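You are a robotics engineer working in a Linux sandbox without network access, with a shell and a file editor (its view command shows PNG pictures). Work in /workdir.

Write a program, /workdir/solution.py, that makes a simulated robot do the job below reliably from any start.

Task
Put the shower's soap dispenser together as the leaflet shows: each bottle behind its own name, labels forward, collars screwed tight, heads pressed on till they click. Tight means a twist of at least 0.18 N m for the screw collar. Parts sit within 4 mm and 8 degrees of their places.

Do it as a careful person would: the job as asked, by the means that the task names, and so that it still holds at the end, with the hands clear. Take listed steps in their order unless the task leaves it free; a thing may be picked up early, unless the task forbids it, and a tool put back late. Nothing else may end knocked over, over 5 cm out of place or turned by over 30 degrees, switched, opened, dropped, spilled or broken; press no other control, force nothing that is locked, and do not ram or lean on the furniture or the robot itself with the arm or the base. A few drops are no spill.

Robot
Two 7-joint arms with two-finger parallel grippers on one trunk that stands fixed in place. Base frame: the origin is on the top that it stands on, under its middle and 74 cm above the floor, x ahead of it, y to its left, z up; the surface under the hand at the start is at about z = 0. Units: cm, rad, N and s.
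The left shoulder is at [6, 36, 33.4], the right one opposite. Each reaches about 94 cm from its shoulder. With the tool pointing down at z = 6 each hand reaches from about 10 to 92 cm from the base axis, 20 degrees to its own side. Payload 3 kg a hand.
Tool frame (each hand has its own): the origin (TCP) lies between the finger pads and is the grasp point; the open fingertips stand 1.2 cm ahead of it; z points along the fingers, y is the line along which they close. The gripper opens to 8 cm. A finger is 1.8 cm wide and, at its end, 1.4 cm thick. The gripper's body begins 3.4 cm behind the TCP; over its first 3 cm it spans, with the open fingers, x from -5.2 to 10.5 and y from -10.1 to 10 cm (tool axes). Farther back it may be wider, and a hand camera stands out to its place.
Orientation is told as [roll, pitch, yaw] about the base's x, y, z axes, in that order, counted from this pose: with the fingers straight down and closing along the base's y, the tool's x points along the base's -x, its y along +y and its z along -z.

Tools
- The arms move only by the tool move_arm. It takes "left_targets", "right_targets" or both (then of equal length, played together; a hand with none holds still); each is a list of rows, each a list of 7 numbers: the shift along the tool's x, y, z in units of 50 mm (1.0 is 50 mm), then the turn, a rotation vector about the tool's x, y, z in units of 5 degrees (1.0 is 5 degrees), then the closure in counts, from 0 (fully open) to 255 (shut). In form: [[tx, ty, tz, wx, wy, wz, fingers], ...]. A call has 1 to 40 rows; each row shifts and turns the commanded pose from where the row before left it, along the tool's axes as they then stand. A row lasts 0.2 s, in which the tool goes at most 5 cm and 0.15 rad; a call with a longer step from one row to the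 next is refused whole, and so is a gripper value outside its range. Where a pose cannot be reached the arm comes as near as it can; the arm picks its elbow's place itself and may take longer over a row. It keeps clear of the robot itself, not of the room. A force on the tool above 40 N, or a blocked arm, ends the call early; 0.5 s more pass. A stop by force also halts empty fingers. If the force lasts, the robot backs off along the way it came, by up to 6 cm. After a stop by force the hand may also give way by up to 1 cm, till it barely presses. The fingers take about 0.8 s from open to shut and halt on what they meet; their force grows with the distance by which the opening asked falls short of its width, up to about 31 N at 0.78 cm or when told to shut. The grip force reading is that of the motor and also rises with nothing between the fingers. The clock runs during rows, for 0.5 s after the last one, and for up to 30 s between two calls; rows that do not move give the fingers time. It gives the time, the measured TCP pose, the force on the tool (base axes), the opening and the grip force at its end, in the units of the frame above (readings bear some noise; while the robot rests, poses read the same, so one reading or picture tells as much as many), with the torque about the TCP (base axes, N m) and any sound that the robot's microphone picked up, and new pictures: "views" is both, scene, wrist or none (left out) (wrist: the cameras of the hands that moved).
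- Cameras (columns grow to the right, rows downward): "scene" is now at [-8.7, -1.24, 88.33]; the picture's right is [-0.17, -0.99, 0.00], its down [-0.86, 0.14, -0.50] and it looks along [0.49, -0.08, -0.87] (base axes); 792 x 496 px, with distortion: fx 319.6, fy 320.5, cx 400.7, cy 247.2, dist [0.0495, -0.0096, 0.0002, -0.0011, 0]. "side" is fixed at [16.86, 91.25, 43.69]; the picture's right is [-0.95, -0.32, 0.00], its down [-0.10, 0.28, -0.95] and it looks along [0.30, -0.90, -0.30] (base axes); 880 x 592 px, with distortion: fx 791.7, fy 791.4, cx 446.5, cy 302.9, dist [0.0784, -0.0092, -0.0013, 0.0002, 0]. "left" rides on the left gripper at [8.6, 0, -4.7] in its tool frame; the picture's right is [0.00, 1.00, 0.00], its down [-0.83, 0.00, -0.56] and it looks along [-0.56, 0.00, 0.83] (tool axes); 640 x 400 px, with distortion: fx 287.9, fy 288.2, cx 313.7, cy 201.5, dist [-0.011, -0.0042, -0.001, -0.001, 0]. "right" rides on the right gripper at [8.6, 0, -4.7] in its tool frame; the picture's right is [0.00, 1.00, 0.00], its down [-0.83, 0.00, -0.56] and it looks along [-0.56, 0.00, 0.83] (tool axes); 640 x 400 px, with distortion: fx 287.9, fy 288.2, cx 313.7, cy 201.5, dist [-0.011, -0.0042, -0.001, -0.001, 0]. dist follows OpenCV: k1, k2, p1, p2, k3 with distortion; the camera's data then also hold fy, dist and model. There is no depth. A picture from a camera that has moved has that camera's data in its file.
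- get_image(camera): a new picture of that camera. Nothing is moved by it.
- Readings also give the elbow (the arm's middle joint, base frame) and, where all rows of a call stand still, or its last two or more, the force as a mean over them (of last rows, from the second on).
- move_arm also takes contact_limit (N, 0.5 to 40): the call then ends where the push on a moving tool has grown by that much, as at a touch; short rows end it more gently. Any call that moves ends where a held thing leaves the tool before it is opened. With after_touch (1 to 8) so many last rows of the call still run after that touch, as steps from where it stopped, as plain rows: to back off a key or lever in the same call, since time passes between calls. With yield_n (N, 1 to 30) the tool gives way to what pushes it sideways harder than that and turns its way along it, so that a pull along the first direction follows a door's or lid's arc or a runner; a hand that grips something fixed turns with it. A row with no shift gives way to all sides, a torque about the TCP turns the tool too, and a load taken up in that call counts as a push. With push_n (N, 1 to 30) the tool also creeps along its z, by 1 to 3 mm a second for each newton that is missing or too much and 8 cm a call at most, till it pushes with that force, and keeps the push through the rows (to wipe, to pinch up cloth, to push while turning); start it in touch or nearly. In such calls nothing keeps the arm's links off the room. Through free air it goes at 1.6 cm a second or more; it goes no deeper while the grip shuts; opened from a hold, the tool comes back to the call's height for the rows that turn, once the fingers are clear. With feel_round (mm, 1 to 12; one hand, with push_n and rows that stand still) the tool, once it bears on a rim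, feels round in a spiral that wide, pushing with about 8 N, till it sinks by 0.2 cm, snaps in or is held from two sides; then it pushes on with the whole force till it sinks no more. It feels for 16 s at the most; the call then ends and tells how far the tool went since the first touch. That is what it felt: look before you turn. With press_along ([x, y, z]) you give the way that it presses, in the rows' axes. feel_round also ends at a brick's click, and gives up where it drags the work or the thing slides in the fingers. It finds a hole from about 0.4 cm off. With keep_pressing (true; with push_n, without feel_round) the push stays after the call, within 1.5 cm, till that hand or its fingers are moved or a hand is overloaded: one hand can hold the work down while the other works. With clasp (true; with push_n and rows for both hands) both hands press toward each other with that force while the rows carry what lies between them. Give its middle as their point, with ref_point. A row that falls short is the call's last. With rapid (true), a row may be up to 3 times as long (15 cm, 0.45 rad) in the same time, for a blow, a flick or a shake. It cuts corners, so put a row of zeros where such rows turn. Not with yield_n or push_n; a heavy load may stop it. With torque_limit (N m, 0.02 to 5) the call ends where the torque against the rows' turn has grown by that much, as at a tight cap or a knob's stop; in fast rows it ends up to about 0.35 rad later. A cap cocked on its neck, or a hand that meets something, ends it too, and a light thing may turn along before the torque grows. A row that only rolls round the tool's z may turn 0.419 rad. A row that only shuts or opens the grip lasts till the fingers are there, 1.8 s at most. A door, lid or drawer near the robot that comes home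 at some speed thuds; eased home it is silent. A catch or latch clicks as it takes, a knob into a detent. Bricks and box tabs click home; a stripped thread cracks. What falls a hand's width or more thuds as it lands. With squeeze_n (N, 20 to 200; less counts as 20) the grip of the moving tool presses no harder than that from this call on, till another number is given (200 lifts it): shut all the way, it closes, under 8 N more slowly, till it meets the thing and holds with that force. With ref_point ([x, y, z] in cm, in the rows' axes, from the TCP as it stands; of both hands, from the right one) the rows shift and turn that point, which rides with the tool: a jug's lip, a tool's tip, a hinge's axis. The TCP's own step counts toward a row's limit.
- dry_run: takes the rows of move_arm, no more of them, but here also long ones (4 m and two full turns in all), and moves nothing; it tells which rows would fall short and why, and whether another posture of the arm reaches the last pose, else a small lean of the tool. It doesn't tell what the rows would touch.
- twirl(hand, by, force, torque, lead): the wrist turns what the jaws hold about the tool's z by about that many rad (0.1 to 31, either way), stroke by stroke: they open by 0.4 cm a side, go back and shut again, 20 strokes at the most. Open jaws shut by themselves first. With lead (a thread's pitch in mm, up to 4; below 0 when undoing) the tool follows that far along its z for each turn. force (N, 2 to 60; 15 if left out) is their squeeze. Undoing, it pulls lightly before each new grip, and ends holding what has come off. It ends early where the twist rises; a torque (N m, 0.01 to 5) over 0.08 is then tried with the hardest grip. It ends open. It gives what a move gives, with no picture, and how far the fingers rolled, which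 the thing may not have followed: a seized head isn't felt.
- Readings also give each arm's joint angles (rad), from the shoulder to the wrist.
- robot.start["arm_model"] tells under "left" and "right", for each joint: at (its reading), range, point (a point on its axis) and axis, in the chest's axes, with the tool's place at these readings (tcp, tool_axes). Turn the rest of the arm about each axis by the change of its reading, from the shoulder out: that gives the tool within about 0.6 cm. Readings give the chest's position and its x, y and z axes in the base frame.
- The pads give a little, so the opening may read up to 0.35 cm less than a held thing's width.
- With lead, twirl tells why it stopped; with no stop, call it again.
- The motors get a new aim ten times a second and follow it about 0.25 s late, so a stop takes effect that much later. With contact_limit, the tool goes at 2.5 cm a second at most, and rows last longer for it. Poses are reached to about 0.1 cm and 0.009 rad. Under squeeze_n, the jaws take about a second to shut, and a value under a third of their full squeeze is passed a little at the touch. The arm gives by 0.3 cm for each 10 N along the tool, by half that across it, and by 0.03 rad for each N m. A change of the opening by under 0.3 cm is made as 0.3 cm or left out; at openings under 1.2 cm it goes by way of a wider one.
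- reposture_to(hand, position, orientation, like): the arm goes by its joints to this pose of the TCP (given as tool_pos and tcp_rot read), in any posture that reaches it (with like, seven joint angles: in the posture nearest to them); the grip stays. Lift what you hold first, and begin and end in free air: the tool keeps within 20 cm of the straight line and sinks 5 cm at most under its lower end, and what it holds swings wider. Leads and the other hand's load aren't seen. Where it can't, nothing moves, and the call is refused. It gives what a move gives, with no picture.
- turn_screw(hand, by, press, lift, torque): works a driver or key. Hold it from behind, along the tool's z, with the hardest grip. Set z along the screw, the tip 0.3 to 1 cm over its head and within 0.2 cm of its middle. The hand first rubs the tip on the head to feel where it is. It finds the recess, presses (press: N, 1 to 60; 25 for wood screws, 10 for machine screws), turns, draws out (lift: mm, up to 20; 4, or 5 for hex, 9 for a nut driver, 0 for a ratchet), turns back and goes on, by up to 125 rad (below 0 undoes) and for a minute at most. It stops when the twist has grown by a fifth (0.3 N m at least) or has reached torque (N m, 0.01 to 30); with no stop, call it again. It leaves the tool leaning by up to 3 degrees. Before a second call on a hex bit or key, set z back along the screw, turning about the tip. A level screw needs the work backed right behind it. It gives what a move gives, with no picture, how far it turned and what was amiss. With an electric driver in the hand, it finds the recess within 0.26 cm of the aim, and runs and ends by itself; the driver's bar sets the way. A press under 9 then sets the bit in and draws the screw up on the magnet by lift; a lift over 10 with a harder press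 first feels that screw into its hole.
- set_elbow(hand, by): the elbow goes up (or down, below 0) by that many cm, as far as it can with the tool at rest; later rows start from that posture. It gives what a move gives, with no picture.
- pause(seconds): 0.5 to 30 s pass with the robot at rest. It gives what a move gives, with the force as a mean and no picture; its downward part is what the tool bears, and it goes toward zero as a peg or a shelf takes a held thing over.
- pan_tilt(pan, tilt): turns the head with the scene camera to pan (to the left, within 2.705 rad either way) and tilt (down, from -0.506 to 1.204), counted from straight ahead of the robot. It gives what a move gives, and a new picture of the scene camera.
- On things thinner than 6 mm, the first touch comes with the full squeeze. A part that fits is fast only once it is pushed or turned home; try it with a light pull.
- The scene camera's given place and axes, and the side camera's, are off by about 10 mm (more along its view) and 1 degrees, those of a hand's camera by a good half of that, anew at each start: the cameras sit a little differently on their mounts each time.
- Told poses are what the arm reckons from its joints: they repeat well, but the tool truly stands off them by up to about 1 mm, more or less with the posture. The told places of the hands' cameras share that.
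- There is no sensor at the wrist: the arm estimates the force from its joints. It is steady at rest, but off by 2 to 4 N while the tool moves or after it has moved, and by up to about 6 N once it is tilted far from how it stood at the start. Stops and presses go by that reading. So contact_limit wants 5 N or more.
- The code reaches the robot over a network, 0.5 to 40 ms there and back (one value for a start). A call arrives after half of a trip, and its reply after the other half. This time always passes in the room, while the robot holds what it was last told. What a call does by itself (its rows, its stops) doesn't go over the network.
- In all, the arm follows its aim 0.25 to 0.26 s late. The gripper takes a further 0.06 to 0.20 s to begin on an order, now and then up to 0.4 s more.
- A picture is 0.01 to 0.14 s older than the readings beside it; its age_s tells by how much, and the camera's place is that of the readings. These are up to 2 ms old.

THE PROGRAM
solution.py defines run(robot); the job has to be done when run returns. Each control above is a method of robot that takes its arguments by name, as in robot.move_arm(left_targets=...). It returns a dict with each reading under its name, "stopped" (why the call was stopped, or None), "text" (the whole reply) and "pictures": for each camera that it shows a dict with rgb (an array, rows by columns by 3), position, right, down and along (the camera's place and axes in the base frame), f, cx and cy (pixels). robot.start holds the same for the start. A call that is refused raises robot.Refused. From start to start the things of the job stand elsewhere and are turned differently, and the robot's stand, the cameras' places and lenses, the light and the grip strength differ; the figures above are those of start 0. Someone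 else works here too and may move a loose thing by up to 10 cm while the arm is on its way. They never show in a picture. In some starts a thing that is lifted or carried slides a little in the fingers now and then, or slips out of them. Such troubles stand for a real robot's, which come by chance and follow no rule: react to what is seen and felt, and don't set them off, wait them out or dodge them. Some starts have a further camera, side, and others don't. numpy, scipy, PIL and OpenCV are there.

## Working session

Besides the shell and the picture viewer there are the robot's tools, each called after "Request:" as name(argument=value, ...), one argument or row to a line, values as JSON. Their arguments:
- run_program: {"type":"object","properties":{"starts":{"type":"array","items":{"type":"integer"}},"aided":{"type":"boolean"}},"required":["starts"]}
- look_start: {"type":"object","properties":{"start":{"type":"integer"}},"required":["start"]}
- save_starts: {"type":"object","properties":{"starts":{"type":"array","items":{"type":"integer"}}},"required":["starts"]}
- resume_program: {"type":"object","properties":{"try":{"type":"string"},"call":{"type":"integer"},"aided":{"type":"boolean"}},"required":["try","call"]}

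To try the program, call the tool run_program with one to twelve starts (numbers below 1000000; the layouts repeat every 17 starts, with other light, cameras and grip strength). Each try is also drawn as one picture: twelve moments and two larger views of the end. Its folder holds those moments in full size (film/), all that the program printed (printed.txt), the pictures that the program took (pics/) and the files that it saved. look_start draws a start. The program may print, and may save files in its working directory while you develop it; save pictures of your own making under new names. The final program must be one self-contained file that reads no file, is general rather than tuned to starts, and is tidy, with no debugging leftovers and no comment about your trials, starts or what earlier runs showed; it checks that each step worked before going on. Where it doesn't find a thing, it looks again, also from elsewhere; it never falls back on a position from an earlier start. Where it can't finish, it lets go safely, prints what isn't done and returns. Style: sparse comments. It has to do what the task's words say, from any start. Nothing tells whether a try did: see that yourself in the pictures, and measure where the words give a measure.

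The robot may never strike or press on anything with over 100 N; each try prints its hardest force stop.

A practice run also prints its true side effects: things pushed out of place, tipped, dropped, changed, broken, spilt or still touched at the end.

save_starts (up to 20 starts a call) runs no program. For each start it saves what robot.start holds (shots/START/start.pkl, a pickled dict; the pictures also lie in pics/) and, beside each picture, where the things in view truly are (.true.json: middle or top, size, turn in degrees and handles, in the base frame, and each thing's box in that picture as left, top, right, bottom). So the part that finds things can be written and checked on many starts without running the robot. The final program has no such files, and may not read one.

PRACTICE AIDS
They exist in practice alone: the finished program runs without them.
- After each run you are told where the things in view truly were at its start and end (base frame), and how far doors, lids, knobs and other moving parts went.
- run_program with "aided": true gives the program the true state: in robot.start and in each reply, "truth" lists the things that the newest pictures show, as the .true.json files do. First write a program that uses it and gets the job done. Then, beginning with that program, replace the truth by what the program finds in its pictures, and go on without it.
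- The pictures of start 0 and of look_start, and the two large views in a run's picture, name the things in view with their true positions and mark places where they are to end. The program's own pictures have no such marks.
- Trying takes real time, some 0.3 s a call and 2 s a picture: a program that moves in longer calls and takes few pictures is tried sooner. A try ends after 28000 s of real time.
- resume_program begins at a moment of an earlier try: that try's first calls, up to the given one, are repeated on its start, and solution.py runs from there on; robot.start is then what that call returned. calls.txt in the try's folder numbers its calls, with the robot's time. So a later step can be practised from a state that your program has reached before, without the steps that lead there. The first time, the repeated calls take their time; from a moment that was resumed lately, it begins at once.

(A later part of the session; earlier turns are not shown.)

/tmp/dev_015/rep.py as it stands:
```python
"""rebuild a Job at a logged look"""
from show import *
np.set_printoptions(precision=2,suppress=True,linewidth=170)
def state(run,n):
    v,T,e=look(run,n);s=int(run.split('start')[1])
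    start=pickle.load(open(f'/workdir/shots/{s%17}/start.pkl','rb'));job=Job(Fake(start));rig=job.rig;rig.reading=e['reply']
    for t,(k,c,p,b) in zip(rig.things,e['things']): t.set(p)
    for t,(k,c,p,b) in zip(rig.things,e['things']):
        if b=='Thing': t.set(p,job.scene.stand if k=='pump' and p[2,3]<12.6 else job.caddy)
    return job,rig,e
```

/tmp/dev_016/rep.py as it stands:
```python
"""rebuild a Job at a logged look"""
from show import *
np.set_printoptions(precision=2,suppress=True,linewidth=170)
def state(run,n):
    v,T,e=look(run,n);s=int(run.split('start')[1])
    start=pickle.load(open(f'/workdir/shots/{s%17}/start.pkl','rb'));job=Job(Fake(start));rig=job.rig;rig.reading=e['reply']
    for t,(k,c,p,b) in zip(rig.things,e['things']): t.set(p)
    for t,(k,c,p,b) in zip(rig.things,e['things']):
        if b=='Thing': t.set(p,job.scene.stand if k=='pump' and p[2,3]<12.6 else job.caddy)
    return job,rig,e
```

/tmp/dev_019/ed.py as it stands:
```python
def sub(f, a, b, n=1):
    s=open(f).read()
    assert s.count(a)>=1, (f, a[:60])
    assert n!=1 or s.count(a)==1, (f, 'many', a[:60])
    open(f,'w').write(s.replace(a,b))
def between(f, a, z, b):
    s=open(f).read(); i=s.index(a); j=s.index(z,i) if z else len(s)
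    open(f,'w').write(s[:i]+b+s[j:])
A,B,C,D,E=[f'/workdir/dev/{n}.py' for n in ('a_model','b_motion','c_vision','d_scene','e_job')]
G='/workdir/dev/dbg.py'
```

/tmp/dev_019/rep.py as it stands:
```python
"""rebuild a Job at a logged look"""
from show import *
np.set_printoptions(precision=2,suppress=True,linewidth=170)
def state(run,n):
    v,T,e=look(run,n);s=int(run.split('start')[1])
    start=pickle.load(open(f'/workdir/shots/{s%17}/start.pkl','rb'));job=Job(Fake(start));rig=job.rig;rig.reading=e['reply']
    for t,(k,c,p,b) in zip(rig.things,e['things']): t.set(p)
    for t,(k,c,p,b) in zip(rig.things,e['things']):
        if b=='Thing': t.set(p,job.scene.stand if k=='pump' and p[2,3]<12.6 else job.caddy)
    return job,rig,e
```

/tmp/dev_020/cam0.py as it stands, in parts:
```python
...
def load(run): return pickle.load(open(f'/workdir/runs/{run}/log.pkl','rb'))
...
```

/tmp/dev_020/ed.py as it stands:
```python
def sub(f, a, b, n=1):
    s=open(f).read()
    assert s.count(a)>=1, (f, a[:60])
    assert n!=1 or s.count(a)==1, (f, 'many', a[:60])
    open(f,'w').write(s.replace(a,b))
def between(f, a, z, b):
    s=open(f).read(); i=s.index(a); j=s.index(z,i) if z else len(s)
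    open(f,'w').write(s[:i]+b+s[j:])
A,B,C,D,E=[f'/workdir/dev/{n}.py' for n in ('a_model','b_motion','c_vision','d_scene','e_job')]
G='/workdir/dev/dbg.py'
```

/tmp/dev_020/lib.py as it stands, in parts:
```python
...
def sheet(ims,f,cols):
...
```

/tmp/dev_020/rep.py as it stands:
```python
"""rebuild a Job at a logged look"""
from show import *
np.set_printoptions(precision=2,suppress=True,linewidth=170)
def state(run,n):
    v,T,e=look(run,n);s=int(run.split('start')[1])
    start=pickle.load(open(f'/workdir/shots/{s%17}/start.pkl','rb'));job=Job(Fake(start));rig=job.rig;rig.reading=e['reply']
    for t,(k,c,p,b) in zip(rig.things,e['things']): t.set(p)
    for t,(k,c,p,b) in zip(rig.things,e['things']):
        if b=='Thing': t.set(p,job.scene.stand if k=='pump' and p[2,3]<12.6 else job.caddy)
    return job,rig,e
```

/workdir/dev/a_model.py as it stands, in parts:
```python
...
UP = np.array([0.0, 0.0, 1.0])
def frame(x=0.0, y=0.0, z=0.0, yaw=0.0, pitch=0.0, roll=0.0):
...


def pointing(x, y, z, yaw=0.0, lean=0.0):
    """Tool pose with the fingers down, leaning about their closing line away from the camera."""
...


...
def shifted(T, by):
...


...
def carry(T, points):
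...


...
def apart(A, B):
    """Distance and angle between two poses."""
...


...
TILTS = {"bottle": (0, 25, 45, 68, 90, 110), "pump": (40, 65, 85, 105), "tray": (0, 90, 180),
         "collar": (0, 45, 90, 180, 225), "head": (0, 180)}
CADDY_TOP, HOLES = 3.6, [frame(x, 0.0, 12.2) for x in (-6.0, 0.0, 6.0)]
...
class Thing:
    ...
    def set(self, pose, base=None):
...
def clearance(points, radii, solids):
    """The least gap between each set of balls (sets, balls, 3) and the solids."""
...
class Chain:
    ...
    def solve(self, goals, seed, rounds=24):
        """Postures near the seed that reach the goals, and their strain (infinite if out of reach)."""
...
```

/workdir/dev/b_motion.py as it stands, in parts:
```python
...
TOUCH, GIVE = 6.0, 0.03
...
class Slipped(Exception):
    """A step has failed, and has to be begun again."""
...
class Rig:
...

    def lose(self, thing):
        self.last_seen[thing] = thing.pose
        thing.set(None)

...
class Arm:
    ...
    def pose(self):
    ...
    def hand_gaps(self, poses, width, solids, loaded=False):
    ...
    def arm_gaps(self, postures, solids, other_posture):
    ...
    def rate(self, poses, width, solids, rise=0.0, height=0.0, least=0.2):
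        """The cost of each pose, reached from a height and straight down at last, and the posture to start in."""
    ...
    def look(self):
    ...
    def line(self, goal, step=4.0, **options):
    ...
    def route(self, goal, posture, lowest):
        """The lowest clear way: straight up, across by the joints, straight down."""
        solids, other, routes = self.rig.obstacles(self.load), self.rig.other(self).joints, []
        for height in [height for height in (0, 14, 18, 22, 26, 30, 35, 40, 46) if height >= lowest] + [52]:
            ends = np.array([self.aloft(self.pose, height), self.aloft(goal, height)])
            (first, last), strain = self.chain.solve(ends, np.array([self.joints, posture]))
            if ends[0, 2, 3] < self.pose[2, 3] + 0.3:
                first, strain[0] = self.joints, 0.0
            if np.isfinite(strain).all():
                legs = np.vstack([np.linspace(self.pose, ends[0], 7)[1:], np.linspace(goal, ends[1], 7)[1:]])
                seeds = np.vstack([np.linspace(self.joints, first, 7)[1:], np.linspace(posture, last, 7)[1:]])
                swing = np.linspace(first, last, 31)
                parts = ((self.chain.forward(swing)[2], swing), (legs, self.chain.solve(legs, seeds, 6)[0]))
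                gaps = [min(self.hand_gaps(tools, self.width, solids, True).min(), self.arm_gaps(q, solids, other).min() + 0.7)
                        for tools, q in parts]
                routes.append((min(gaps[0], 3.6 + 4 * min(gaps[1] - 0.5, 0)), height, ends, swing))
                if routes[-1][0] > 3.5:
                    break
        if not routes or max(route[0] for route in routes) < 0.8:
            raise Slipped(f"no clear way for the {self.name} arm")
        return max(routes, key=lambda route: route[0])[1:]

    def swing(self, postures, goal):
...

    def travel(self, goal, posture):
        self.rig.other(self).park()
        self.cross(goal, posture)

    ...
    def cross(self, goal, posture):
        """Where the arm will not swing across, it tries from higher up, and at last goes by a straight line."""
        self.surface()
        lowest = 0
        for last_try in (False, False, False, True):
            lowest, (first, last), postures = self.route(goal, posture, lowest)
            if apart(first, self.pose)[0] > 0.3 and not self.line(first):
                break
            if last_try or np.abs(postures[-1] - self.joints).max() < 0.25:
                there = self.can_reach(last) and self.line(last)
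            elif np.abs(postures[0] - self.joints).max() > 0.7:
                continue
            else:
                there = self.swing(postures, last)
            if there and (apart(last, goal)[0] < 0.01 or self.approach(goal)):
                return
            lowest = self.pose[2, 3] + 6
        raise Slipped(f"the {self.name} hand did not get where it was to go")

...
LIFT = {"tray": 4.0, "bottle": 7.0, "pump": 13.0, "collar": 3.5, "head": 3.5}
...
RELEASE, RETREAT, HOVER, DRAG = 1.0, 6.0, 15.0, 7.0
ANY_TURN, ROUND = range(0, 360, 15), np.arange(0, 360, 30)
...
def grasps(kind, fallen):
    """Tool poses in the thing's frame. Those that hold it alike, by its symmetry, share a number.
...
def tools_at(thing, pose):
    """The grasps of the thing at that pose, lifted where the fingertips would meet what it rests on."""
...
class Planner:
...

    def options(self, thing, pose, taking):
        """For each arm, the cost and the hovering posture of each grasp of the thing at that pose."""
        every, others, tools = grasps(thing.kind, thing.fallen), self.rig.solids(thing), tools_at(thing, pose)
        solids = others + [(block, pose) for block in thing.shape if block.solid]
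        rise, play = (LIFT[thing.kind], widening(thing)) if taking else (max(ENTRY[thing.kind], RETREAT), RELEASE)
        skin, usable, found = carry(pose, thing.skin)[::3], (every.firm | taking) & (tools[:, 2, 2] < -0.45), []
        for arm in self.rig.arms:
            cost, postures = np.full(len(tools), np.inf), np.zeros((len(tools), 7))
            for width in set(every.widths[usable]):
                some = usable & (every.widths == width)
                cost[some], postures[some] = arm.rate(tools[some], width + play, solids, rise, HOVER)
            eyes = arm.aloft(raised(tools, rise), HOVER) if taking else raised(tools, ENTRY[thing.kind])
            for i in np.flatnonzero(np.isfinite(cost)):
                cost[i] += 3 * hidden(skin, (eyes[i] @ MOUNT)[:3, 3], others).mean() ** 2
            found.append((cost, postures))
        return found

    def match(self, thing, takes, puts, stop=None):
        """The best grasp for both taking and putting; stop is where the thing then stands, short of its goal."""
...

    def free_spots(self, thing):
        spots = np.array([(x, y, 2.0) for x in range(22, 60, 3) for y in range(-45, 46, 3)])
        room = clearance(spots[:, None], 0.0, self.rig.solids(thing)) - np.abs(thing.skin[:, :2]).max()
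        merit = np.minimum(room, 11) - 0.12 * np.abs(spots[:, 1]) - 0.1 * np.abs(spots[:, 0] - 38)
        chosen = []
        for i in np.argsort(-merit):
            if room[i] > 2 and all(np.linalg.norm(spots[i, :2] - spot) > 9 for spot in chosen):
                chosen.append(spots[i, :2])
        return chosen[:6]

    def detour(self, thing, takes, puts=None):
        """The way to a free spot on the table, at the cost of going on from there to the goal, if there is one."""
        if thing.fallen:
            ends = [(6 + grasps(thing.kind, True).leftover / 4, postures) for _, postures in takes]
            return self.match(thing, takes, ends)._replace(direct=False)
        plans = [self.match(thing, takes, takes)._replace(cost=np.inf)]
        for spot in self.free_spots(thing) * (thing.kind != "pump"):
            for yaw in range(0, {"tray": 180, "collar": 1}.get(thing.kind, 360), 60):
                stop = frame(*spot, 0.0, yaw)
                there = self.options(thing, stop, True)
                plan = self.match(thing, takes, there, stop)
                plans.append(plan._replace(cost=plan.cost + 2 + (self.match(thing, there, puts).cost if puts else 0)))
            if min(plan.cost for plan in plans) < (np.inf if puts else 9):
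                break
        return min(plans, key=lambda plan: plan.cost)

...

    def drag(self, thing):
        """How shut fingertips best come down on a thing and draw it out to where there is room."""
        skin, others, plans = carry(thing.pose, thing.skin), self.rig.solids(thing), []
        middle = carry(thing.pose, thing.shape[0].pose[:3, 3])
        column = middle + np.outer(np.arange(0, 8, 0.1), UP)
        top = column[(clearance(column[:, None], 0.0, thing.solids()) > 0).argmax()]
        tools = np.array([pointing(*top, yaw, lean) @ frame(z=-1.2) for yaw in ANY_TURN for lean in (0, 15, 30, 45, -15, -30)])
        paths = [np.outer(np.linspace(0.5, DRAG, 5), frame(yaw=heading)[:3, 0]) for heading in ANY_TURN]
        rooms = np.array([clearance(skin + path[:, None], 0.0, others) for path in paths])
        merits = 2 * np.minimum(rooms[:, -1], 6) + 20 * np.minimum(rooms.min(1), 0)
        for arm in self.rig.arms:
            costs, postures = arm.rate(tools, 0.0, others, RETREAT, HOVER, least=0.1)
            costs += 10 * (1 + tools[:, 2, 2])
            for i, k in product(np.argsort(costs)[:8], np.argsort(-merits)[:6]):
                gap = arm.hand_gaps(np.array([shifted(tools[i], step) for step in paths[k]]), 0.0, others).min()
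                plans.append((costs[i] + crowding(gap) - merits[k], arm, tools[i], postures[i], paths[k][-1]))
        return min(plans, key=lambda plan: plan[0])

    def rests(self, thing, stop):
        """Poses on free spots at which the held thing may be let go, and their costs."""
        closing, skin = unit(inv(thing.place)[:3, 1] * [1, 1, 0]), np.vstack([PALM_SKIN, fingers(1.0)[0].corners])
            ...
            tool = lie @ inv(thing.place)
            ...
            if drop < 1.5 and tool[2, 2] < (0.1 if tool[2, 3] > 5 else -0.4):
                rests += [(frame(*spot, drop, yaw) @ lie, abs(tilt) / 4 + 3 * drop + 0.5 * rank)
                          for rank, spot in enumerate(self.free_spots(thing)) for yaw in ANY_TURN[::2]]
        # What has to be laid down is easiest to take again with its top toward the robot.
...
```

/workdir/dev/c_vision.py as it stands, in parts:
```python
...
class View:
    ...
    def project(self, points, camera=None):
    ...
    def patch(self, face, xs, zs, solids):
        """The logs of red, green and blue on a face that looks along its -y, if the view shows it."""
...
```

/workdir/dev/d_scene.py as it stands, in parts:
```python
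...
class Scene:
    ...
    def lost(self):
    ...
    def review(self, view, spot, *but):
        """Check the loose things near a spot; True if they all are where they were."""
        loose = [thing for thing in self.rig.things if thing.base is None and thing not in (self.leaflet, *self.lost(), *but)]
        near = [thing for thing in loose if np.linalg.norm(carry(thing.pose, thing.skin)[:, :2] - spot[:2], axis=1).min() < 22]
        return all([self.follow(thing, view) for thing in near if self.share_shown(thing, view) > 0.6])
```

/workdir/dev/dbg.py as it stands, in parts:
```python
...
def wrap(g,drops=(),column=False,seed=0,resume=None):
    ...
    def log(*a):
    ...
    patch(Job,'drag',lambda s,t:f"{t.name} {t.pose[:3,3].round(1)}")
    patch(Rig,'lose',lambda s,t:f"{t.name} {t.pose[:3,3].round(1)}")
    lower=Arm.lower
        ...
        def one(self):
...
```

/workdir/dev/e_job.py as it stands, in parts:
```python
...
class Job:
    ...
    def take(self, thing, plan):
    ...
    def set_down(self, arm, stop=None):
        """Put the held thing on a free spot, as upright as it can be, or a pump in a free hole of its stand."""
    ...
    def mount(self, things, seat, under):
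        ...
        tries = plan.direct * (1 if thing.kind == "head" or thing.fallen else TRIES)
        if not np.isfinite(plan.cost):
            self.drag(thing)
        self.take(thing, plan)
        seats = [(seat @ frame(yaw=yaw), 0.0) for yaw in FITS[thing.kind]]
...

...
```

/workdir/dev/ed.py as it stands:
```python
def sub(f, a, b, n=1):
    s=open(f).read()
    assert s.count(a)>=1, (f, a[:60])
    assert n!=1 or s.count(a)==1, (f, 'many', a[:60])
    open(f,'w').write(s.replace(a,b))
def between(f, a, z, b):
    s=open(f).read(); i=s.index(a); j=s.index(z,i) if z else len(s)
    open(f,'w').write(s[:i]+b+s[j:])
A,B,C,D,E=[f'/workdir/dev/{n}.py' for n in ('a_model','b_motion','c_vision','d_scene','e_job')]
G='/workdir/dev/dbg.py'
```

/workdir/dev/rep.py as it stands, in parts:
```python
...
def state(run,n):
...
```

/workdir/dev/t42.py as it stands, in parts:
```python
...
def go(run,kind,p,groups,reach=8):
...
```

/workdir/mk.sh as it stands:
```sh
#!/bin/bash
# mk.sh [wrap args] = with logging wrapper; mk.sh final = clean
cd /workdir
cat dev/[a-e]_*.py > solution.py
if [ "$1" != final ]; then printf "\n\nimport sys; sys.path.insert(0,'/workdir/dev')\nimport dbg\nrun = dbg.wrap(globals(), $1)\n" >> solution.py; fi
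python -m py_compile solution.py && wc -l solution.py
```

View /workdir/start0/pics/000_scene.png

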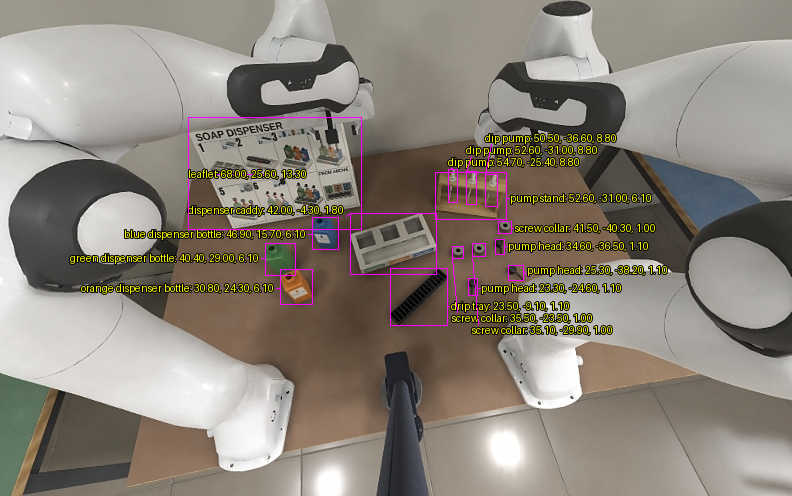

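```bash
cd /workdir/dev && cat > e1.py <<'E'
from ed import *
sub(B,"""        if not routes or max(route[0] for route in routes) < 0.8:
            raise Slipped(f"no clear way for the {self.name} arm")
        return max(routes, key=lambda route: route[0])[1:]
""","""        return max([route for route in routes if route[0] > 0.8], key=lambda route: route[0], default=[0])[1:]
""")
sub(B,'''"""The lowest clear way: straight up, across by the joints, straight down."""''','''"""The lowest clear way, if there is any: straight up, across by the joints, straight down."""''')
sub(B,"""    def travel(self, goal, posture):""","""    def sidestep(self, needed):
        \"\"\"Get out of a spot with less room than is needed, by a short move to where there is more.\"\"\"
        ways = [np.zeros(3)] + [frame(yaw=yaw)[:3, :3] @ (4.0, 0.0, up) for yaw in ROUND for up in (0.5, 3.0)]
        poses, solids = np.array([shifted(self.pose, way) for way in ways]), self.rig.solids(self.load)
        postures, strain = self.chain.solve(poses, self.joints)
        gaps = np.minimum(self.hand_gaps(poses, self.width, solids, True),
                          self.arm_gaps(postures, solids, self.rig.other(self).joints))
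        merits = np.minimum(gaps, 6) - np.minimum(strain, 20) / 4
        return merits[0] < min(needed, merits.max()) and self.line(poses[merits.argmax()], 0.5, contact_limit=2 * TOUCH)

    def travel(self, goal, posture):""")
sub(B,"""            lowest, (first, last), postures = self.route(goal, posture, lowest)
            if apart(first, self.pose)[0] > 0.3 and not self.line(first):
                break
""","""            way = self.route(goal, posture, lowest)
            if not way and self.sidestep(1.0):
                continue
            if not way:
                raise Slipped(f"no clear way for the {self.name} arm")
            lowest, (first, last), postures = way
            if apart(first, self.pose)[0] > 0.3 and not self.line(first):
                self.sidestep(6.0)
                continue
""")
sub(B,"def options(self, thing, pose, taking):","def options(self, thing, pose, taking, *but):")
sub(B,"every, others, tools = grasps(thing.kind, thing.fallen), self.rig.solids(thing), tools_at(thing, pose)","every, others, tools = grasps(thing.kind, thing.fallen), self.rig.solids(thing, *but), tools_at(thing, pose)")
between(B,"    def free_spots(self, thing):","    def detour",'''    def free_spots(self, thing):
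        """Places on the table with room for the thing and a hand, and by how much each falls short of the best."""
        spots = np.array([(x, y, 2.0) for x in range(22, 60, 3) for y in range(-45, 46, 3)])
        room = clearance(spots[:, None], 0.0, self.rig.solids(thing)) - np.abs(thing.skin[:, :2]).max()
        merit = np.minimum(room, 11) - 0.12 * np.abs(spots[:, 1]) - 0.1 * np.abs(spots[:, 0] - 38)
        chosen = []
        for i in np.argsort(-merit):
            if room[i] > 2 and all(np.linalg.norm(spots[i, :2] - spot) > 9 for spot, _ in chosen):
                chosen.append((spots[i, :2], merit.max() - merit[i]))
        return chosen[:6]

''')
sub(B,"for spot in self.free_spots(thing) * (thing.kind","for spot, _ in self.free_spots(thing) * (thing.kind")
sub(B,"""abs(tilt) / 4 + 3 * drop + 0.5 * rank)
                          for rank, spot in enumerate(self.free_spots(thing)) for yaw in ANY_TURN[::2]]""","""abs(tilt) / 4 + 3 * drop + lack)
                          for spot, lack in self.free_spots(thing) for yaw in ANY_TURN[::2]]""")
between(B,"    def drag(self, thing):","    def rests",'''    def hindrance(self, thing):
        """The nearest of the loose things but for which a hand could take the thing, if there is one."""
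        near = sorted((other for other in self.rig.things if other.kind in LIFT and other.base is None and other is not thing),
                      key=lambda other: apart(other.pose, thing.pose)[0])
        for count in range(1, min(len(near), 3) + 1):
            takes = self.options(thing, thing.pose, True, *near[:count])
            if np.isfinite(self.match(thing, takes, takes).cost):
                return near[count - 1]

    def drag(self, thing):
        """How shut fingertips best come down on a thing and draw it out to where there is room."""
        skin, others, plans = carry(thing.pose, thing.skin), self.rig.solids(thing), []
        middle = carry(thing.pose, thing.shape[0].pose[:3, 3])
        column = middle + np.outer(np.arange(0, 8, 0.1), UP)
        top = column[(clearance(column[:, None], 0.0, thing.solids()) > 0).argmax()]
        tools = np.array([pointing(*top, yaw, lean) @ frame(z=-1.2) for yaw in ANY_TURN for lean in (0, 15, 30, 45, -15, -30)])
        paths = np.array([np.outer(np.linspace(0.5, DRAG, 5), frame(yaw=heading)[:3, 0]) for heading in ANY_TURN])
        rooms = np.array([clearance(skin + path[:, None], 0.0, others) for path in paths])
        merits = 2 * np.minimum(rooms[:, -1], 6) + 20 * np.minimum(rooms.min(1), 0)
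        merits -= 0.4 * np.linalg.norm((top + paths[:, -1] - (42, 0, 0)) * (1, 0.3, 0), axis=1)
        for arm in self.rig.arms:
            costs, postures = arm.rate(tools, 0.0, others, RETREAT, HOVER, least=0.1)
            costs += 10 * (1 + tools[:, 2, 2])
            for i, k in product(np.argsort(costs)[:6], np.argsort(-merits)[:6]):
                onward = arm.rate(np.array([shifted(tools[i], step) for step in paths[k]]), 0.0, others, least=0.3)[0]
                plans.append((costs[i] + onward.max() - merits[k], arm, tools[i], postures[i], paths[k][-1]))
        return min(plans, key=lambda plan: plan[0])

''')
sub(E,"""    def drag(self, thing):
""","""    def make_room(self, thing):
        \"\"\"Set aside what keeps the hands from a thing, or else draw the thing out.\"\"\"
        other = self.planner.hindrance(thing)
        plan = other and self.planner.plan([other], None)[1]
        if not (plan and np.isfinite(plan.cost)):
            self.drag(thing)
        self.take(other, plan)
        self.set_down(plan.arm, plan.stop)
        raise Slipped(f"the {other.name} was in the way, and has been set aside")

    def drag(self, thing):
""")
sub(E,"""        if not np.isfinite(plan.cost):
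            self.drag(thing)
        self.take(thing, plan)""","""        if not np.isfinite(plan.cost):
            self.make_room(thing)
        self.take(thing, plan)""")
sub(G,"    patch(Rig,'lose'","    patch(Arm,'sidestep',lambda s,n:f\"{s.name} {s.pose[:3,3].round(1)} {n}\")\n    patch(Rig,'lose'")
E
python e1.py; cat t42.py; python - <<'E'
from rep import *
L=pickle.load(open('/workdir/runs/024_start21/log.pkl','rb'))
print([(i,e['call']) for i,e in enumerate(L) if 750<e['call']<770 or 555<e['call']<569 or 895<e['call']<903])
E
```

```text
"""offline search for a lost thing: t42 run kind x,y views..."""
from rep import *
import time
def go(run,kind,p,groups,reach=8):
    for ns in groups:
        job,rig,e=state(run,ns[0]);sc=job.scene;th=[t for t in rig.things if t.kind==kind and t.pose is None] or [min([t for t in rig.things if t.kind==kind],key=lambda t:np.linalg.norm(t.pose[:2,3]-p))]
        th=th[0];th.set(None);V=[look(run,n)[0] for n in ns];t0=time.time()
        c=sc.candidates(th,V,around(frame(*p),reach),3,True)
        print(run,ns,f'{time.time()-t0:.0f}s',[(th.pivot(f.pose)[:3,3].round(1).tolist(),round(tilt_of(f.pose)),round(np.degrees(np.arctan2(f.pose[1,2],f.pose[0,2]))),round(f.score,2),f.seen) for f in c if sc.vacant(th,[f.pose])[0]][:5])
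    return sc,th,V,c
if __name__=='__main__':
    go('020_start3','collar',(25.6,23.5),[(80,81,82),(83,),(87,88)])
    go('020_start14','collar',(31.1,5.1),[(75,76),(81,82,83)],25)
    go('020_start4','collar',(36.4,-18.5),[(72,),(76,77,78)],25)
    go('020_start9','pump',(39.5,2.5),[(80,),(81,82),(83,84,85)],25)
[(134, 561), (135, 563), (136, 565), (137, 567), (177, 756), (178, 758), (179, 760), (180, 764), (181, 768), (220, 896), (221, 900)]
```

```bash
cd /workdir/dev && cat > t56.py <<'E'
from t42 import *
sc,th,V,c=go('024_start21','collar',(34.3,-29.2),[(178,),(179,),(180,),(181,),(179,180,181)])
ims=[]
for n in (178,179,180,181):
    v=look('024_start21',n)[0];u,w=v.project(np.array([[34.3,-29.2,1.9]]))[0].astype(int)
    ims.append(cv2.resize(np.pad(v.lens['rgb'],((60,60),(60,60),(0,0)))[w:w+120,u:u+120,::-1],(300,300),interpolation=cv2.INTER_CUBIC))
sheet(ims,'/workdir/v/a.png',4)
job,rig,e=state('024_start21',137)
p=min(job.scene.pumps,key=lambda t:apart(t.pose,frame(29.8,-34.2))[0] if t.pose is not None else 0);print(p.pose)
if p.pose is None: p.set(frame(29.8,-34.2,1.2,yaw=87)@frame(roll=85))
t0=time.time();h=job.planner.hindrance(p);print(h and (h.name,h.pose[:3,3]),time.time()-t0)
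t0=time.time();d=job.planner.drag(p);print(d[0],d[1].name,d[4],time.time()-t0)
E
python t56.py
```

```text
024_start21 (178,) 1s [([34.3, -28.7, 1.7], 90, 68, np.float64(0.84), 21), ([34.3, -28.7, 1.6], 90, 68, np.float64(0.83), 21), ([34.4, -28.1, 5.3], 90, 67, np.float64(0.68), 23), ([34.4, -28.1, 5.2], 89, 67, np.float64(0.64), 23)]
024_start21 (179,) 1s []
024_start21 (180,) 1s [([36.7, -28.2, 5.3], 90, 154, np.float64(0.66), 44)]
024_start21 (181,) 1s []
024_start21 (179, 180, 181) 3s []
[[  0.06  -0.11   0.99  29.56]
 [  1.     0.01  -0.06 -34.29]
 [ -0.     0.99   0.11   1.13]
 [  0.     0.     0.     1.  ]]Traceback (most recent call last):
  File "/workdir/dev/t56.py", line 11, in <module>
    t0=time.time();h=job.planner.hindrance(p);print(h and (h.name,h.pose[:3,3]),time.time()-t0)
                     ~~~~~~~~~~~~~~~~~~~~~^^^
  File "b_motion", line 447, in hindrance
  File "b_motion", line 448, in <lambda>
  File "a_model", line 72, in apart
TypeError: 'NoneType' object is not subscriptable
```

View /workdir/v/a.png

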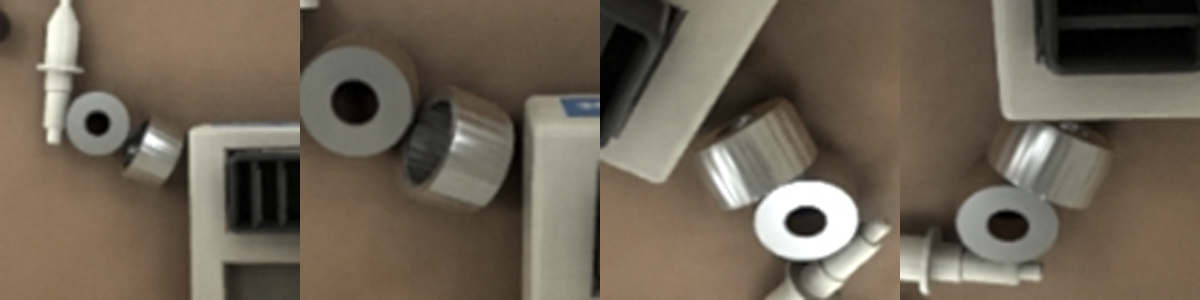

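```bash
cd /workdir/dev && cat > e1.py <<'E'
from ed import *
sub(A,'"collar": (0, 45, 90, 180, 225)','"collar": (0, 45, 90, 110, 180, 225)')
sub(B,"""        near = sorted((other for other in self.rig.things if other.kind in LIFT and other.base is None and other is not thing),
                      key=lambda other: apart(other.pose, thing.pose)[0])
""","""        near = sorted((other for other in self.rig.loose(thing) if other.kind in LIFT),
                      key=lambda other: apart(other.pose, thing.pose)[0])
""")
sub(B,"""    def lose(self, thing):""","""    def loose(self, *but):
        return [thing for thing in self.things if thing.base is None and thing.place is not None and thing not in but]

    def lose(self, thing):""")
sub(D,"""        loose = [thing for thing in self.rig.things if thing.base is None and thing not in (self.leaflet, *self.lost(), *but)]
        near = [thing for thing in loose if np.linalg.norm(carry(thing.pose, thing.skin)[:, :2] - spot[:2], axis=1).min() < 22]
""","""        near = [thing for thing in self.rig.loose(self.leaflet, *but)
                if np.linalg.norm(carry(thing.pose, thing.skin)[:, :2] - spot[:2], axis=1).min() < 22]
""")
E
python e1.py; python t56.py
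```

```text
024_start21 (178,) 1s [([34.3, -28.7, 1.7], 90, 68, np.float64(0.84), 21), ([34.3, -28.7, 1.6], 90, 68, np.float64(0.83), 21), ([34.2, -29.1, 1.9], 110, 70, np.float64(0.83), 21), ([34.2, -29.1, 1.8], 110, 70, np.float64(0.79), 21), ([34.5, -28.2, 1.9], 110, -113, np.float64(0.7), 20)]
024_start21 (179,) 1s []
024_start21 (180,) 1s [([36.7, -28.2, 5.3], 90, 154, np.float64(0.66), 44)]
024_start21 (181,) 1s []
024_start21 (179, 180, 181) 4s []
[[  0.06  -0.11   0.99  29.56]
 [  1.     0.01  -0.06 -34.29]
 [ -0.     0.99   0.11   1.13]
 [  0.     0.     0.     1.  ]]
None 1.863781452178955
inf left [-0. -7.  0.] 2.1121342182159424
```

```bash
cd /workdir/dev && cat > e1.py <<'E'
from ed import *
sub(B,"middle = carry(thing.pose, thing.shape[0].pose[:3, 3])\n        column","middle = carry(thing.pose, thing.shape[thing.kind == \"pump\"].pose[:3, 3])\n        column")
E
python e1.py; python t56.py | tail -2; cd ..; ./mk.sh
```

```text
None 1.7360780239105225
inf left [-0. -7.  0.] 6.28787899017334
1742 solution.py
```

Request:
run_program(
  starts=[49,37,35,43,45,34,36,38],
  aided=true,
)

```text
start 49: the program ran to its end; ended at 1379 s after 670 calls; force stops 0; side effects: none; picture: runs/027_start49/film.png
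truly, at the start (base frame, cm): dispenser caddy middle [30.6, 11.7, 1.8], turned 110.0 degrees; drip tray middle [14.7, 10.9, 1.1], turned -84.0 degrees; green dispenser bottle middle [23.0, 45.1, 6.1], turned 46.0 degrees; dip pump middle [43.3, -8.7, 8.8], turned -106.0 degrees; orange dispenser bottle middle [26.5, 31.5, 6.1], turned -105.0 degrees; dip pump middle [41.6, -14.5, 8.8], turned -106.0 degrees; blue dispenser bottle middle [37.5, 33.5, 6.1], turned 116.0 degrees; dip pump middle [40.0, -20.2, 8.8], turned -106.0 degrees; screw collar middle [29.5, -12.5, 1.0], turned 95.0 degrees; pump head middle [24.3, -5.1, 1.1], turned -87.0 degrees; screw collar middle [30.4, -19.2, 1.0], turned 67.0 degrees; pump head middle [4.6, -11.3, 1.1], turned -86.0 degrees; screw collar middle [27.2, -24.8, 1.0], turned 90.0 degrees; pump head middle [8.5, -22.1, 1.1], turned -119.0 degrees; leaflet middle [58.8, 26.4, 13.3], turned -94.0 degrees; pump stand middle [41.6, -14.5, 6.1], turned -106.0 degrees
truly, at the end (base frame, cm): dispenser caddy middle [30.6, 11.7, 1.8], turned 110.0 degrees; drip tray middle [33.8, 12.7, 3.9], turned 110.0 degrees; green dispenser bottle middle [30.6, 3.4, 7.1], turned 110.0 degrees; dip pump middle [25.3, 18.0, 9.8], turned -84.0 degrees; orange dispenser bottle middle [28.0, 10.8, 7.1], turned 110.0 degrees; dip pump middle [28.0, 10.7, 9.8], turned -56.0 degrees; blue dispenser bottle middle [25.3, 18.0, 7.1], turned 111.0 degrees; dip pump middle [30.5, 3.4, 9.8], turned -87.0 degrees; screw collar middle [28.0, 10.8, 12.7], turned 110.0 degrees; pump head middle [31.9, 3.9, 17.5], turned 112.0 degrees; screw collar middle [25.3, 18.0, 12.7], turned -173.0 degrees; pump head middle [29.3, 11.2, 17.5], turned 111.0 degrees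; screw collar middle [30.6, 3.4, 12.7], turned 102.0 degrees; pump head middle [26.7, 18.5, 17.4], turned 109.0 degrees

start 37: the program ran to its end; ended at 1345 s after 633 calls; force stops 0; side effects: none; picture: runs/027_start37/film.png
truly, at the start (base frame, cm): dispenser caddy middle [44.6, 0.2, 1.8], turned -9.0 degrees; drip tray middle [15.7, 8.3, 1.1], turned -133.0 degrees; green dispenser bottle middle [38.8, 35.8, 6.1], turned -146.0 degrees; dip pump middle [41.1, -13.8, 8.8], turned -90.0 degrees; orange dispenser bottle middle [31.1, 25.2, 6.1], turned -65.0 degrees; dip pump middle [41.1, -19.8, 8.8], turned -90.0 degrees; blue dispenser bottle middle [42.4, 23.7, 6.1], turned -84.0 degrees; dip pump middle [41.1, -25.8, 8.8], turned -90.0 degrees; screw collar middle [26.8, -3.7, 1.0], turned 87.0 degrees; pump head middle [16.8, -4.8, 1.1], turned -70.0 degrees; screw collar middle [27.0, -11.4, 1.0], turned 87.0 degrees; pump head middle [13.5, -13.5, 1.1], turned -105.0 degrees; screw collar middle [28.8, -24.9, 1.0], turned 61.0 degrees; pump head middle [11.7, -18.2, 1.1], turned -87.0 degrees; leaflet middle [60.3, 35.9, 13.3], turned -82.0 degrees; pump stand middle [41.1, -19.8, 6.1], turned -90.0 degrees
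truly, at the end (base frame, cm): dispenser caddy middle [44.6, 0.2, 1.8], turned -9.0 degrees; drip tray middle [44.0, -3.1, 3.9], turned 171.0 degrees; green dispenser bottle middle [37.4, 4.1, 7.1], turned -9.0 degrees; dip pump middle [52.7, 1.8, 9.8], turned -69.0 degrees; orange dispenser bottle middle [45.1, 2.9, 7.1], turned -9.0 degrees; dip pump middle [45.0, 2.8, 9.8], turned -72.0 degrees; blue dispenser bottle middle [52.7, 1.8, 7.1], turned -7.0 degrees; dip pump middle [37.4, 4.2, 9.8], turned -70.0 degrees; screw collar middle [37.4, 4.1, 12.7], turned 103.0 degrees; pump head middle [37.1, 2.7, 17.4], turned -10.0 degrees; screw collar middle [45.1, 2.9, 12.7], turned 124.0 degrees; pump head middle [44.9, 1.3, 17.6], turned -6.0 degrees; screw collar middle [52.7, 1.8, 12.7], turned 93.0 degrees; pump head middle [24.4, -20.6, 0.8], turned -125.0 degrees
Not done: putting the head in its place, and what comes after it; the head is nowhere to be seen

start 35: the program ran to its end; ended at 1071 s after 526 calls; force stops 0; side effects: none; picture: runs/027_start35/film.png
truly, at the start (base frame, cm): dispenser caddy middle [58.0, 5.6, 1.8], turned 179.0 degrees; drip tray middle [15.8, 4.4, 1.1], turned 80.0 degrees; green dispenser bottle middle [26.1, 30.4, 6.1], turned -93.0 degrees; dip pump middle [48.1, -14.0, 8.8], turned -62.0 degrees; orange dispenser bottle middle [37.2, 37.5, 6.1], turned -14.0 degrees; dip pump middle [50.9, -19.3, 8.8], turned -62.0 degrees; blue dispenser bottle middle [36.8, 22.7, 6.1], turned 96.0 degrees; dip pump middle [53.7, -24.6, 8.8], turned -62.0 degrees; screw collar middle [26.9, 2.0, 1.0], turned 118.0 degrees; pump head middle [31.4, -4.1, 1.1], turned -114.0 degrees; screw collar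 middle [37.9, -12.4, 1.0], turned 100.0 degrees; pump head middle [27.6, -10.4, 1.1], turned -71.0 degrees; screw collar middle [34.6, -22.7, 1.0], turned 60.0 degrees; pump head middle [15.5, -11.3, 1.1], turned -122.0 degrees; leaflet middle [62.0, 39.5, 13.3], turned -91.0 degrees; pump stand middle [50.9, -19.3, 6.1], turned -62.0 degrees
truly, at the end (base frame, cm): dispenser caddy middle [58.0, 5.6, 1.8], turned 179.0 degrees; drip tray middle [58.2, 8.9, 3.9], turned 179.0 degrees; green dispenser bottle middle [65.8, 2.6, 7.1], turned 179.0 degrees; dip pump middle [50.2, 2.9, 9.8], turned -46.0 degrees; orange dispenser bottle middle [57.9, 2.8, 7.1], turned 179.0 degrees; dip pump middle [57.9, 2.8, 9.8], turned -29.0 degrees; blue dispenser bottle middle [50.3, 2.9, 7.1], turned 179.0 degrees; dip pump middle [65.8, 2.6, 9.8], turned -37.0 degrees; screw collar middle [65.8, 2.6, 12.7], turned 143.0 degrees; pump head middle [65.8, 4.1, 17.5], turned 178.0 degrees; screw collar middle [57.9, 2.8, 12.7], turned 122.0 degrees; pump head middle [57.9, 4.3, 17.5], turned -180.0 degrees; screw collar middle [50.3, 2.9, 12.7], turned 84.0 degrees; pump head middle [50.2, 4.4, 17.5], turned -180.0 degrees

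start 43: the program ran to its end; ended at 1414 s after 715 calls; force stops 0; side effects: none; picture: runs/027_start43/film.png
truly, at the start (base frame, cm): dispenser caddy middle [54.9, 3.4, 1.8], turned -6.0 degrees; drip tray middle [29.6, 15.7, 1.1], turned -67.0 degrees; green dispenser bottle middle [44.2, 41.0, 6.1], turned 52.0 degrees; dip pump middle [44.5, -11.7, 8.8], turned -80.0 degrees; orange dispenser bottle middle [25.7, 30.1, 6.1], turned -99.0 degrees; dip pump middle [45.5, -17.6, 8.8], turned -80.0 degrees; blue dispenser bottle middle [47.9, 22.4, 6.1], turned 172.0 degrees; dip pump middle [46.5, -23.5, 8.8], turned -80.0 degrees; screw collar middle [35.3, -2.8, 1.0], turned 98.0 degrees; pump head middle [25.7, -1.4, 1.1], turned -56.0 degrees; screw collar middle [35.1, -13.0, 1.0], turned 72.0 degrees; pump head middle [20.6, -12.6, 1.1], turned 168.0 degrees; screw collar middle [35.4, -24.9, 1.0], turned 55.0 degrees; pump head middle [16.3, -21.3, 1.1], turned 54.0 degrees; leaflet middle [65.3, 40.8, 13.3], turned -85.0 degrees; pump stand middle [45.5, -17.6, 6.1], turned -80.0 degrees
truly, at the end (base frame, cm): dispenser caddy middle [54.9, 3.4, 1.8], turned -6.0 degrees; drip tray middle [54.6, 0.0, 3.9], turned 174.0 degrees; green dispenser bottle middle [47.4, 6.9, 7.1], turned -6.0 degrees; dip pump middle [63.1, 5.5, 9.8], turned -53.0 degrees; orange dispenser bottle middle [55.3, 6.1, 7.1], turned -6.0 degrees; dip pump middle [55.2, 6.2, 9.8], turned -47.0 degrees; blue dispenser bottle middle [63.0, 5.5, 7.1], turned -6.0 degrees; dip pump middle [47.5, 7.0, 9.8], turned -43.0 degrees; screw collar middle [47.4, 6.9, 12.7], turned 118.0 degrees; pump head middle [55.0, 4.7, 17.4], turned -7.0 degrees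; screw collar middle [55.3, 6.1, 12.7], turned 91.0 degrees; pump head middle [47.4, 5.5, 17.4], turned -4.0 degrees; screw collar middle [63.0, 5.5, 12.7], turned 91.0 degrees; pump head middle [62.9, 4.0, 17.4], turned -4.0 degrees

start 45: the program ran to its end; ended at 1030 s after 495 calls; force stops 0; side effects: none; picture: runs/027_start45/film.png
truly, at the start (base frame, cm): dispenser caddy middle [58.9, -14.2, 1.8], turned 179.0 degrees; drip tray middle [24.0, -9.6, 1.1], turned -127.0 degrees; green dispenser bottle middle [44.9, 18.8, 6.1], turned -10.0 degrees; dip pump middle [47.5, -31.3, 8.8], turned -93.0 degrees; orange dispenser bottle middle [33.2, 7.7, 6.1], turned -35.0 degrees; dip pump middle [47.2, -37.3, 8.8], turned -93.0 degrees; blue dispenser bottle middle [51.2, -1.4, 6.1], turned -60.0 degrees; dip pump middle [47.0, -43.3, 8.8], turned -93.0 degrees; screw collar middle [33.4, -25.5, 1.0], turned 102.0 degrees; pump head middle [20.3, -23.3, 1.1], turned -117.0 degrees; screw collar middle [37.9, -35.3, 1.0], turned 167.0 degrees; pump head middle [12.9, -23.1, 1.1], turned -115.0 degrees; screw collar middle [39.0, -44.6, 1.0], turned 91.0 degrees; pump head middle [23.2, -39.6, 1.1], turned -150.0 degrees; pump stand middle [47.2, -37.3, 6.1], turned -93.0 degrees; leaflet middle [62.1, 25.7, 13.3], turned -86.0 degrees
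truly, at the end (base frame, cm): dispenser caddy middle [58.9, -14.2, 1.8], turned 179.0 degrees; drip tray middle [59.1, -10.9, 3.9], turned 179.0 degrees; green dispenser bottle middle [66.6, -17.2, 7.1], turned 179.0 degrees; dip pump middle [51.2, -16.8, 9.8], turned -77.0 degrees; orange dispenser bottle middle [58.8, -17.1, 7.1], turned 179.0 degrees; dip pump middle [58.9, -17.1, 9.8], turned -74.0 degrees; blue dispenser bottle middle [51.1, -16.8, 7.1], turned 179.0 degrees; dip pump middle [66.7, -17.2, 9.8], turned -52.0 degrees; screw collar middle [66.6, -17.2, 12.7], turned 126.0 degrees; pump head middle [58.9, -15.6, 17.4], turned 178.0 degrees; screw collar middle [58.8, -17.1, 12.8], turned -163.0 degrees; pump head middle [51.3, -15.3, 17.5], turned 176.0 degrees; screw collar middle [51.1, -16.8, 12.7], turned -170.0 degrees; pump head middle [66.7, -15.7, 17.5], turned 178.0 degrees

start 34: the program ran to its end; ended at 1033 s after 500 calls; force stops 0; side effects: none; picture: runs/027_start34/film.png
truly, at the start (base frame, cm): dispenser caddy middle [42.0, -4.3, 1.8], turned -81.0 degrees; drip tray middle [23.5, -9.1, 1.1], turned -56.0 degrees; green dispenser bottle middle [40.4, 29.0, 6.1], turned 90.0 degrees; dip pump middle [54.7, -25.4, 8.8], turned -110.0 degrees; orange dispenser bottle middle [30.8, 24.3, 6.1], turned -74.0 degrees; dip pump middle [52.6, -31.0, 8.8], turned -110.0 degrees; blue dispenser bottle middle [46.9, 15.7, 6.1], turned -105.0 degrees; dip pump middle [50.5, -36.6, 8.8], turned -110.0 degrees; screw collar middle [35.5, -23.5, 1.0], turned 98.0 degrees; pump head middle [23.3, -24.6, 1.1], turned -113.0 degrees; screw collar middle [35.1, -29.9, 1.0], turned 73.0 degrees; pump head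 middle [34.6, -36.5, 1.1], turned -100.0 degrees; screw collar middle [41.5, -40.3, 1.0], turned 88.0 degrees; pump head middle [25.3, -38.2, 1.1], turned -62.0 degrees; pump stand middle [52.6, -31.0, 6.1], turned -110.0 degrees; leaflet middle [68.0, 25.6, 13.3], turned -88.0 degrees
truly, at the end (base frame, cm): dispenser caddy middle [42.0, -4.3, 1.8], turned -81.0 degrees; drip tray middle [38.7, -4.9, 3.9], turned -81.0 degrees; green dispenser bottle middle [43.5, 3.8, 7.1], turned -81.0 degrees; dip pump middle [46.1, -11.5, 9.8], turned -94.0 degrees; orange dispenser bottle middle [44.8, -3.9, 7.1], turned -81.0 degrees; dip pump middle [44.8, -3.9, 9.8], turned -79.0 degrees; blue dispenser bottle middle [46.0, -11.5, 7.1], turned -81.0 degrees; dip pump middle [43.5, 3.9, 9.8], turned -80.0 degrees; screw collar middle [43.5, 3.8, 12.7], turned 115.0 degrees; pump head middle [42.1, 3.7, 17.6], turned -83.0 degrees; screw collar middle [44.8, -3.9, 12.7], turned 108.0 degrees; pump head middle [43.3, -4.1, 17.4], turned -81.0 degrees; screw collar middle [46.0, -11.5, 12.7], turned -155.0 degrees; pump head middle [44.6, -11.7, 17.5], turned -80.0 degrees

start 36: the program ran to its end; ended at 1274 s after 707 calls; force stops 0; side effects: none; picture: runs/027_start36/film.png
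truly, at the start (base frame, cm): dispenser caddy middle [46.0, -17.8, 1.8], turned 177.0 degrees; drip tray middle [19.0, -18.7, 1.1], turned 26.0 degrees; green dispenser bottle middle [44.7, 18.5, 6.1], turned -61.0 degrees; dip pump middle [46.0, -40.2, 8.8], turned -81.0 degrees; orange dispenser bottle middle [27.0, -3.0, 6.1], turned 32.0 degrees; dip pump middle [47.0, -46.2, 8.8], turned -81.0 degrees; blue dispenser bottle middle [31.5, 11.8, 6.1], turned 172.0 degrees; dip pump middle [47.9, -52.1, 8.8], turned -81.0 degrees; screw collar middle [33.1, -32.2, 1.0], turned 90.0 degrees; pump head middle [22.9, -33.6, 1.1], turned -64.0 degrees; screw collar middle [39.0, -31.5, 1.0], turned 75.0 degrees; pump head middle [25.9, -41.4, 1.1], turned 91.0 degrees; screw collar middle [34.0, -49.9, 1.0], turned 81.0 degrees; pump head middle [33.5, -43.4, 1.1], turned -72.0 degrees; leaflet middle [62.8, 15.9, 13.3], turned -100.0 degrees; pump stand middle [47.0, -46.2, 6.1], turned -81.0 degrees
truly, at the end (base frame, cm): dispenser caddy middle [46.0, -17.8, 1.8], turned 177.0 degrees; drip tray middle [46.3, -14.4, 3.9], turned -3.0 degrees; green dispenser bottle middle [53.7, -20.9, 7.1], turned 177.0 degrees; dip pump middle [38.1, -20.1, 9.8], turned -47.0 degrees; orange dispenser bottle middle [45.8, -20.5, 7.1], turned 178.0 degrees; dip pump middle [45.8, -20.5, 9.8], turned -45.0 degrees; blue dispenser bottle middle [38.0, -20.1, 7.1], turned 178.0 degrees; dip pump middle [53.7, -20.9, 9.8], turned -49.0 degrees; screw collar middle [53.7, -20.9, 12.7], turned 98.0 degrees; pump head middle [22.9, -33.6, 1.1], turned -64.0 degrees; screw collar middle [45.8, -20.5, 12.7], turned 82.0 degrees; pump head middle [25.9, -41.4, 1.1], turned 91.0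 degrees; screw collar middle [38.0, -20.1, 12.7], turned 69.0 degrees; pump head middle [34.8, 2.0, 1.1], turned -96.0 degrees
Not done: putting the head in its place, and what comes after it; the head cannot be put down

start 38: the program ran to its end; ended at 997 s after 495 calls; force stops 0; side effects: none; picture: runs/027_start38/film.png
truly, at the start (base frame, cm): dispenser caddy middle [39.5, -15.0, 1.8], turned -90.0 degrees; drip tray middle [25.7, -17.1, 1.1], turned 86.0 degrees; green dispenser bottle middle [44.6, 14.6, 6.1], turned 123.0 degrees; dip pump middle [50.2, -35.8, 8.8], turned -95.0 degrees; orange dispenser bottle middle [36.4, 14.7, 6.1], turned -99.0 degrees; dip pump middle [49.7, -41.8, 8.8], turned -95.0 degrees; blue dispenser bottle middle [31.9, 5.4, 6.1], turned -58.0 degrees; dip pump middle [49.2, -47.8, 8.8], turned -95.0 degrees; screw collar middle [32.8, -31.9, 1.0], turned -3.0 degrees; pump head middle [21.5, -31.6, 1.1], turned -119.0 degrees; screw collar middle [40.7, -37.2, 1.0], turned 98.0 degrees; pump head middle [26.5, -37.4, 1.1], turned -73.0 degrees; screw collar middle [38.5, -44.1, 1.0], turned 94.0 degrees; pump head middle [26.7, -47.0, 1.1], turned -93.0 degrees; leaflet middle [64.4, 1.1, 13.3], turned -100.0 degrees; pump stand middle [49.7, -41.8, 6.1], turned -95.0 degrees
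truly, at the end (base frame, cm): dispenser caddy middle [39.5, -15.0, 1.8], turned -90.0 degrees; drip tray middle [36.1, -14.9, 3.9], turned 90.0 degrees; green dispenser bottle middle [42.3, -7.1, 7.1], turned -90.0 degrees; dip pump middle [42.3, -22.8, 9.8], turned -73.0 degrees; orange dispenser bottle middle [42.3, -15.0, 7.1], turned -90.0 degrees; dip pump middle [42.3, -15.0, 9.8], turned -63.0 degrees; blue dispenser bottle middle [42.4, -22.8, 7.1], turned -90.0 degrees; dip pump middle [42.3, -7.1, 9.8], turned -36.0 degrees; screw collar middle [42.3, -7.1, 12.8], turned 27.0 degrees; pump head middle [40.9, -22.8, 17.5], turned -90.0 degrees; screw collar middle [42.3, -15.0, 12.7], turned 123.0 degrees; pump head middle [40.8, -15.0, 17.4], turned -89.0 degrees; screw collar middle [42.4, -22.8, 12.7], turned 120.0 degrees; pump head middle [40.8, -7.2, 17.4], turned -89.0 degrees
```

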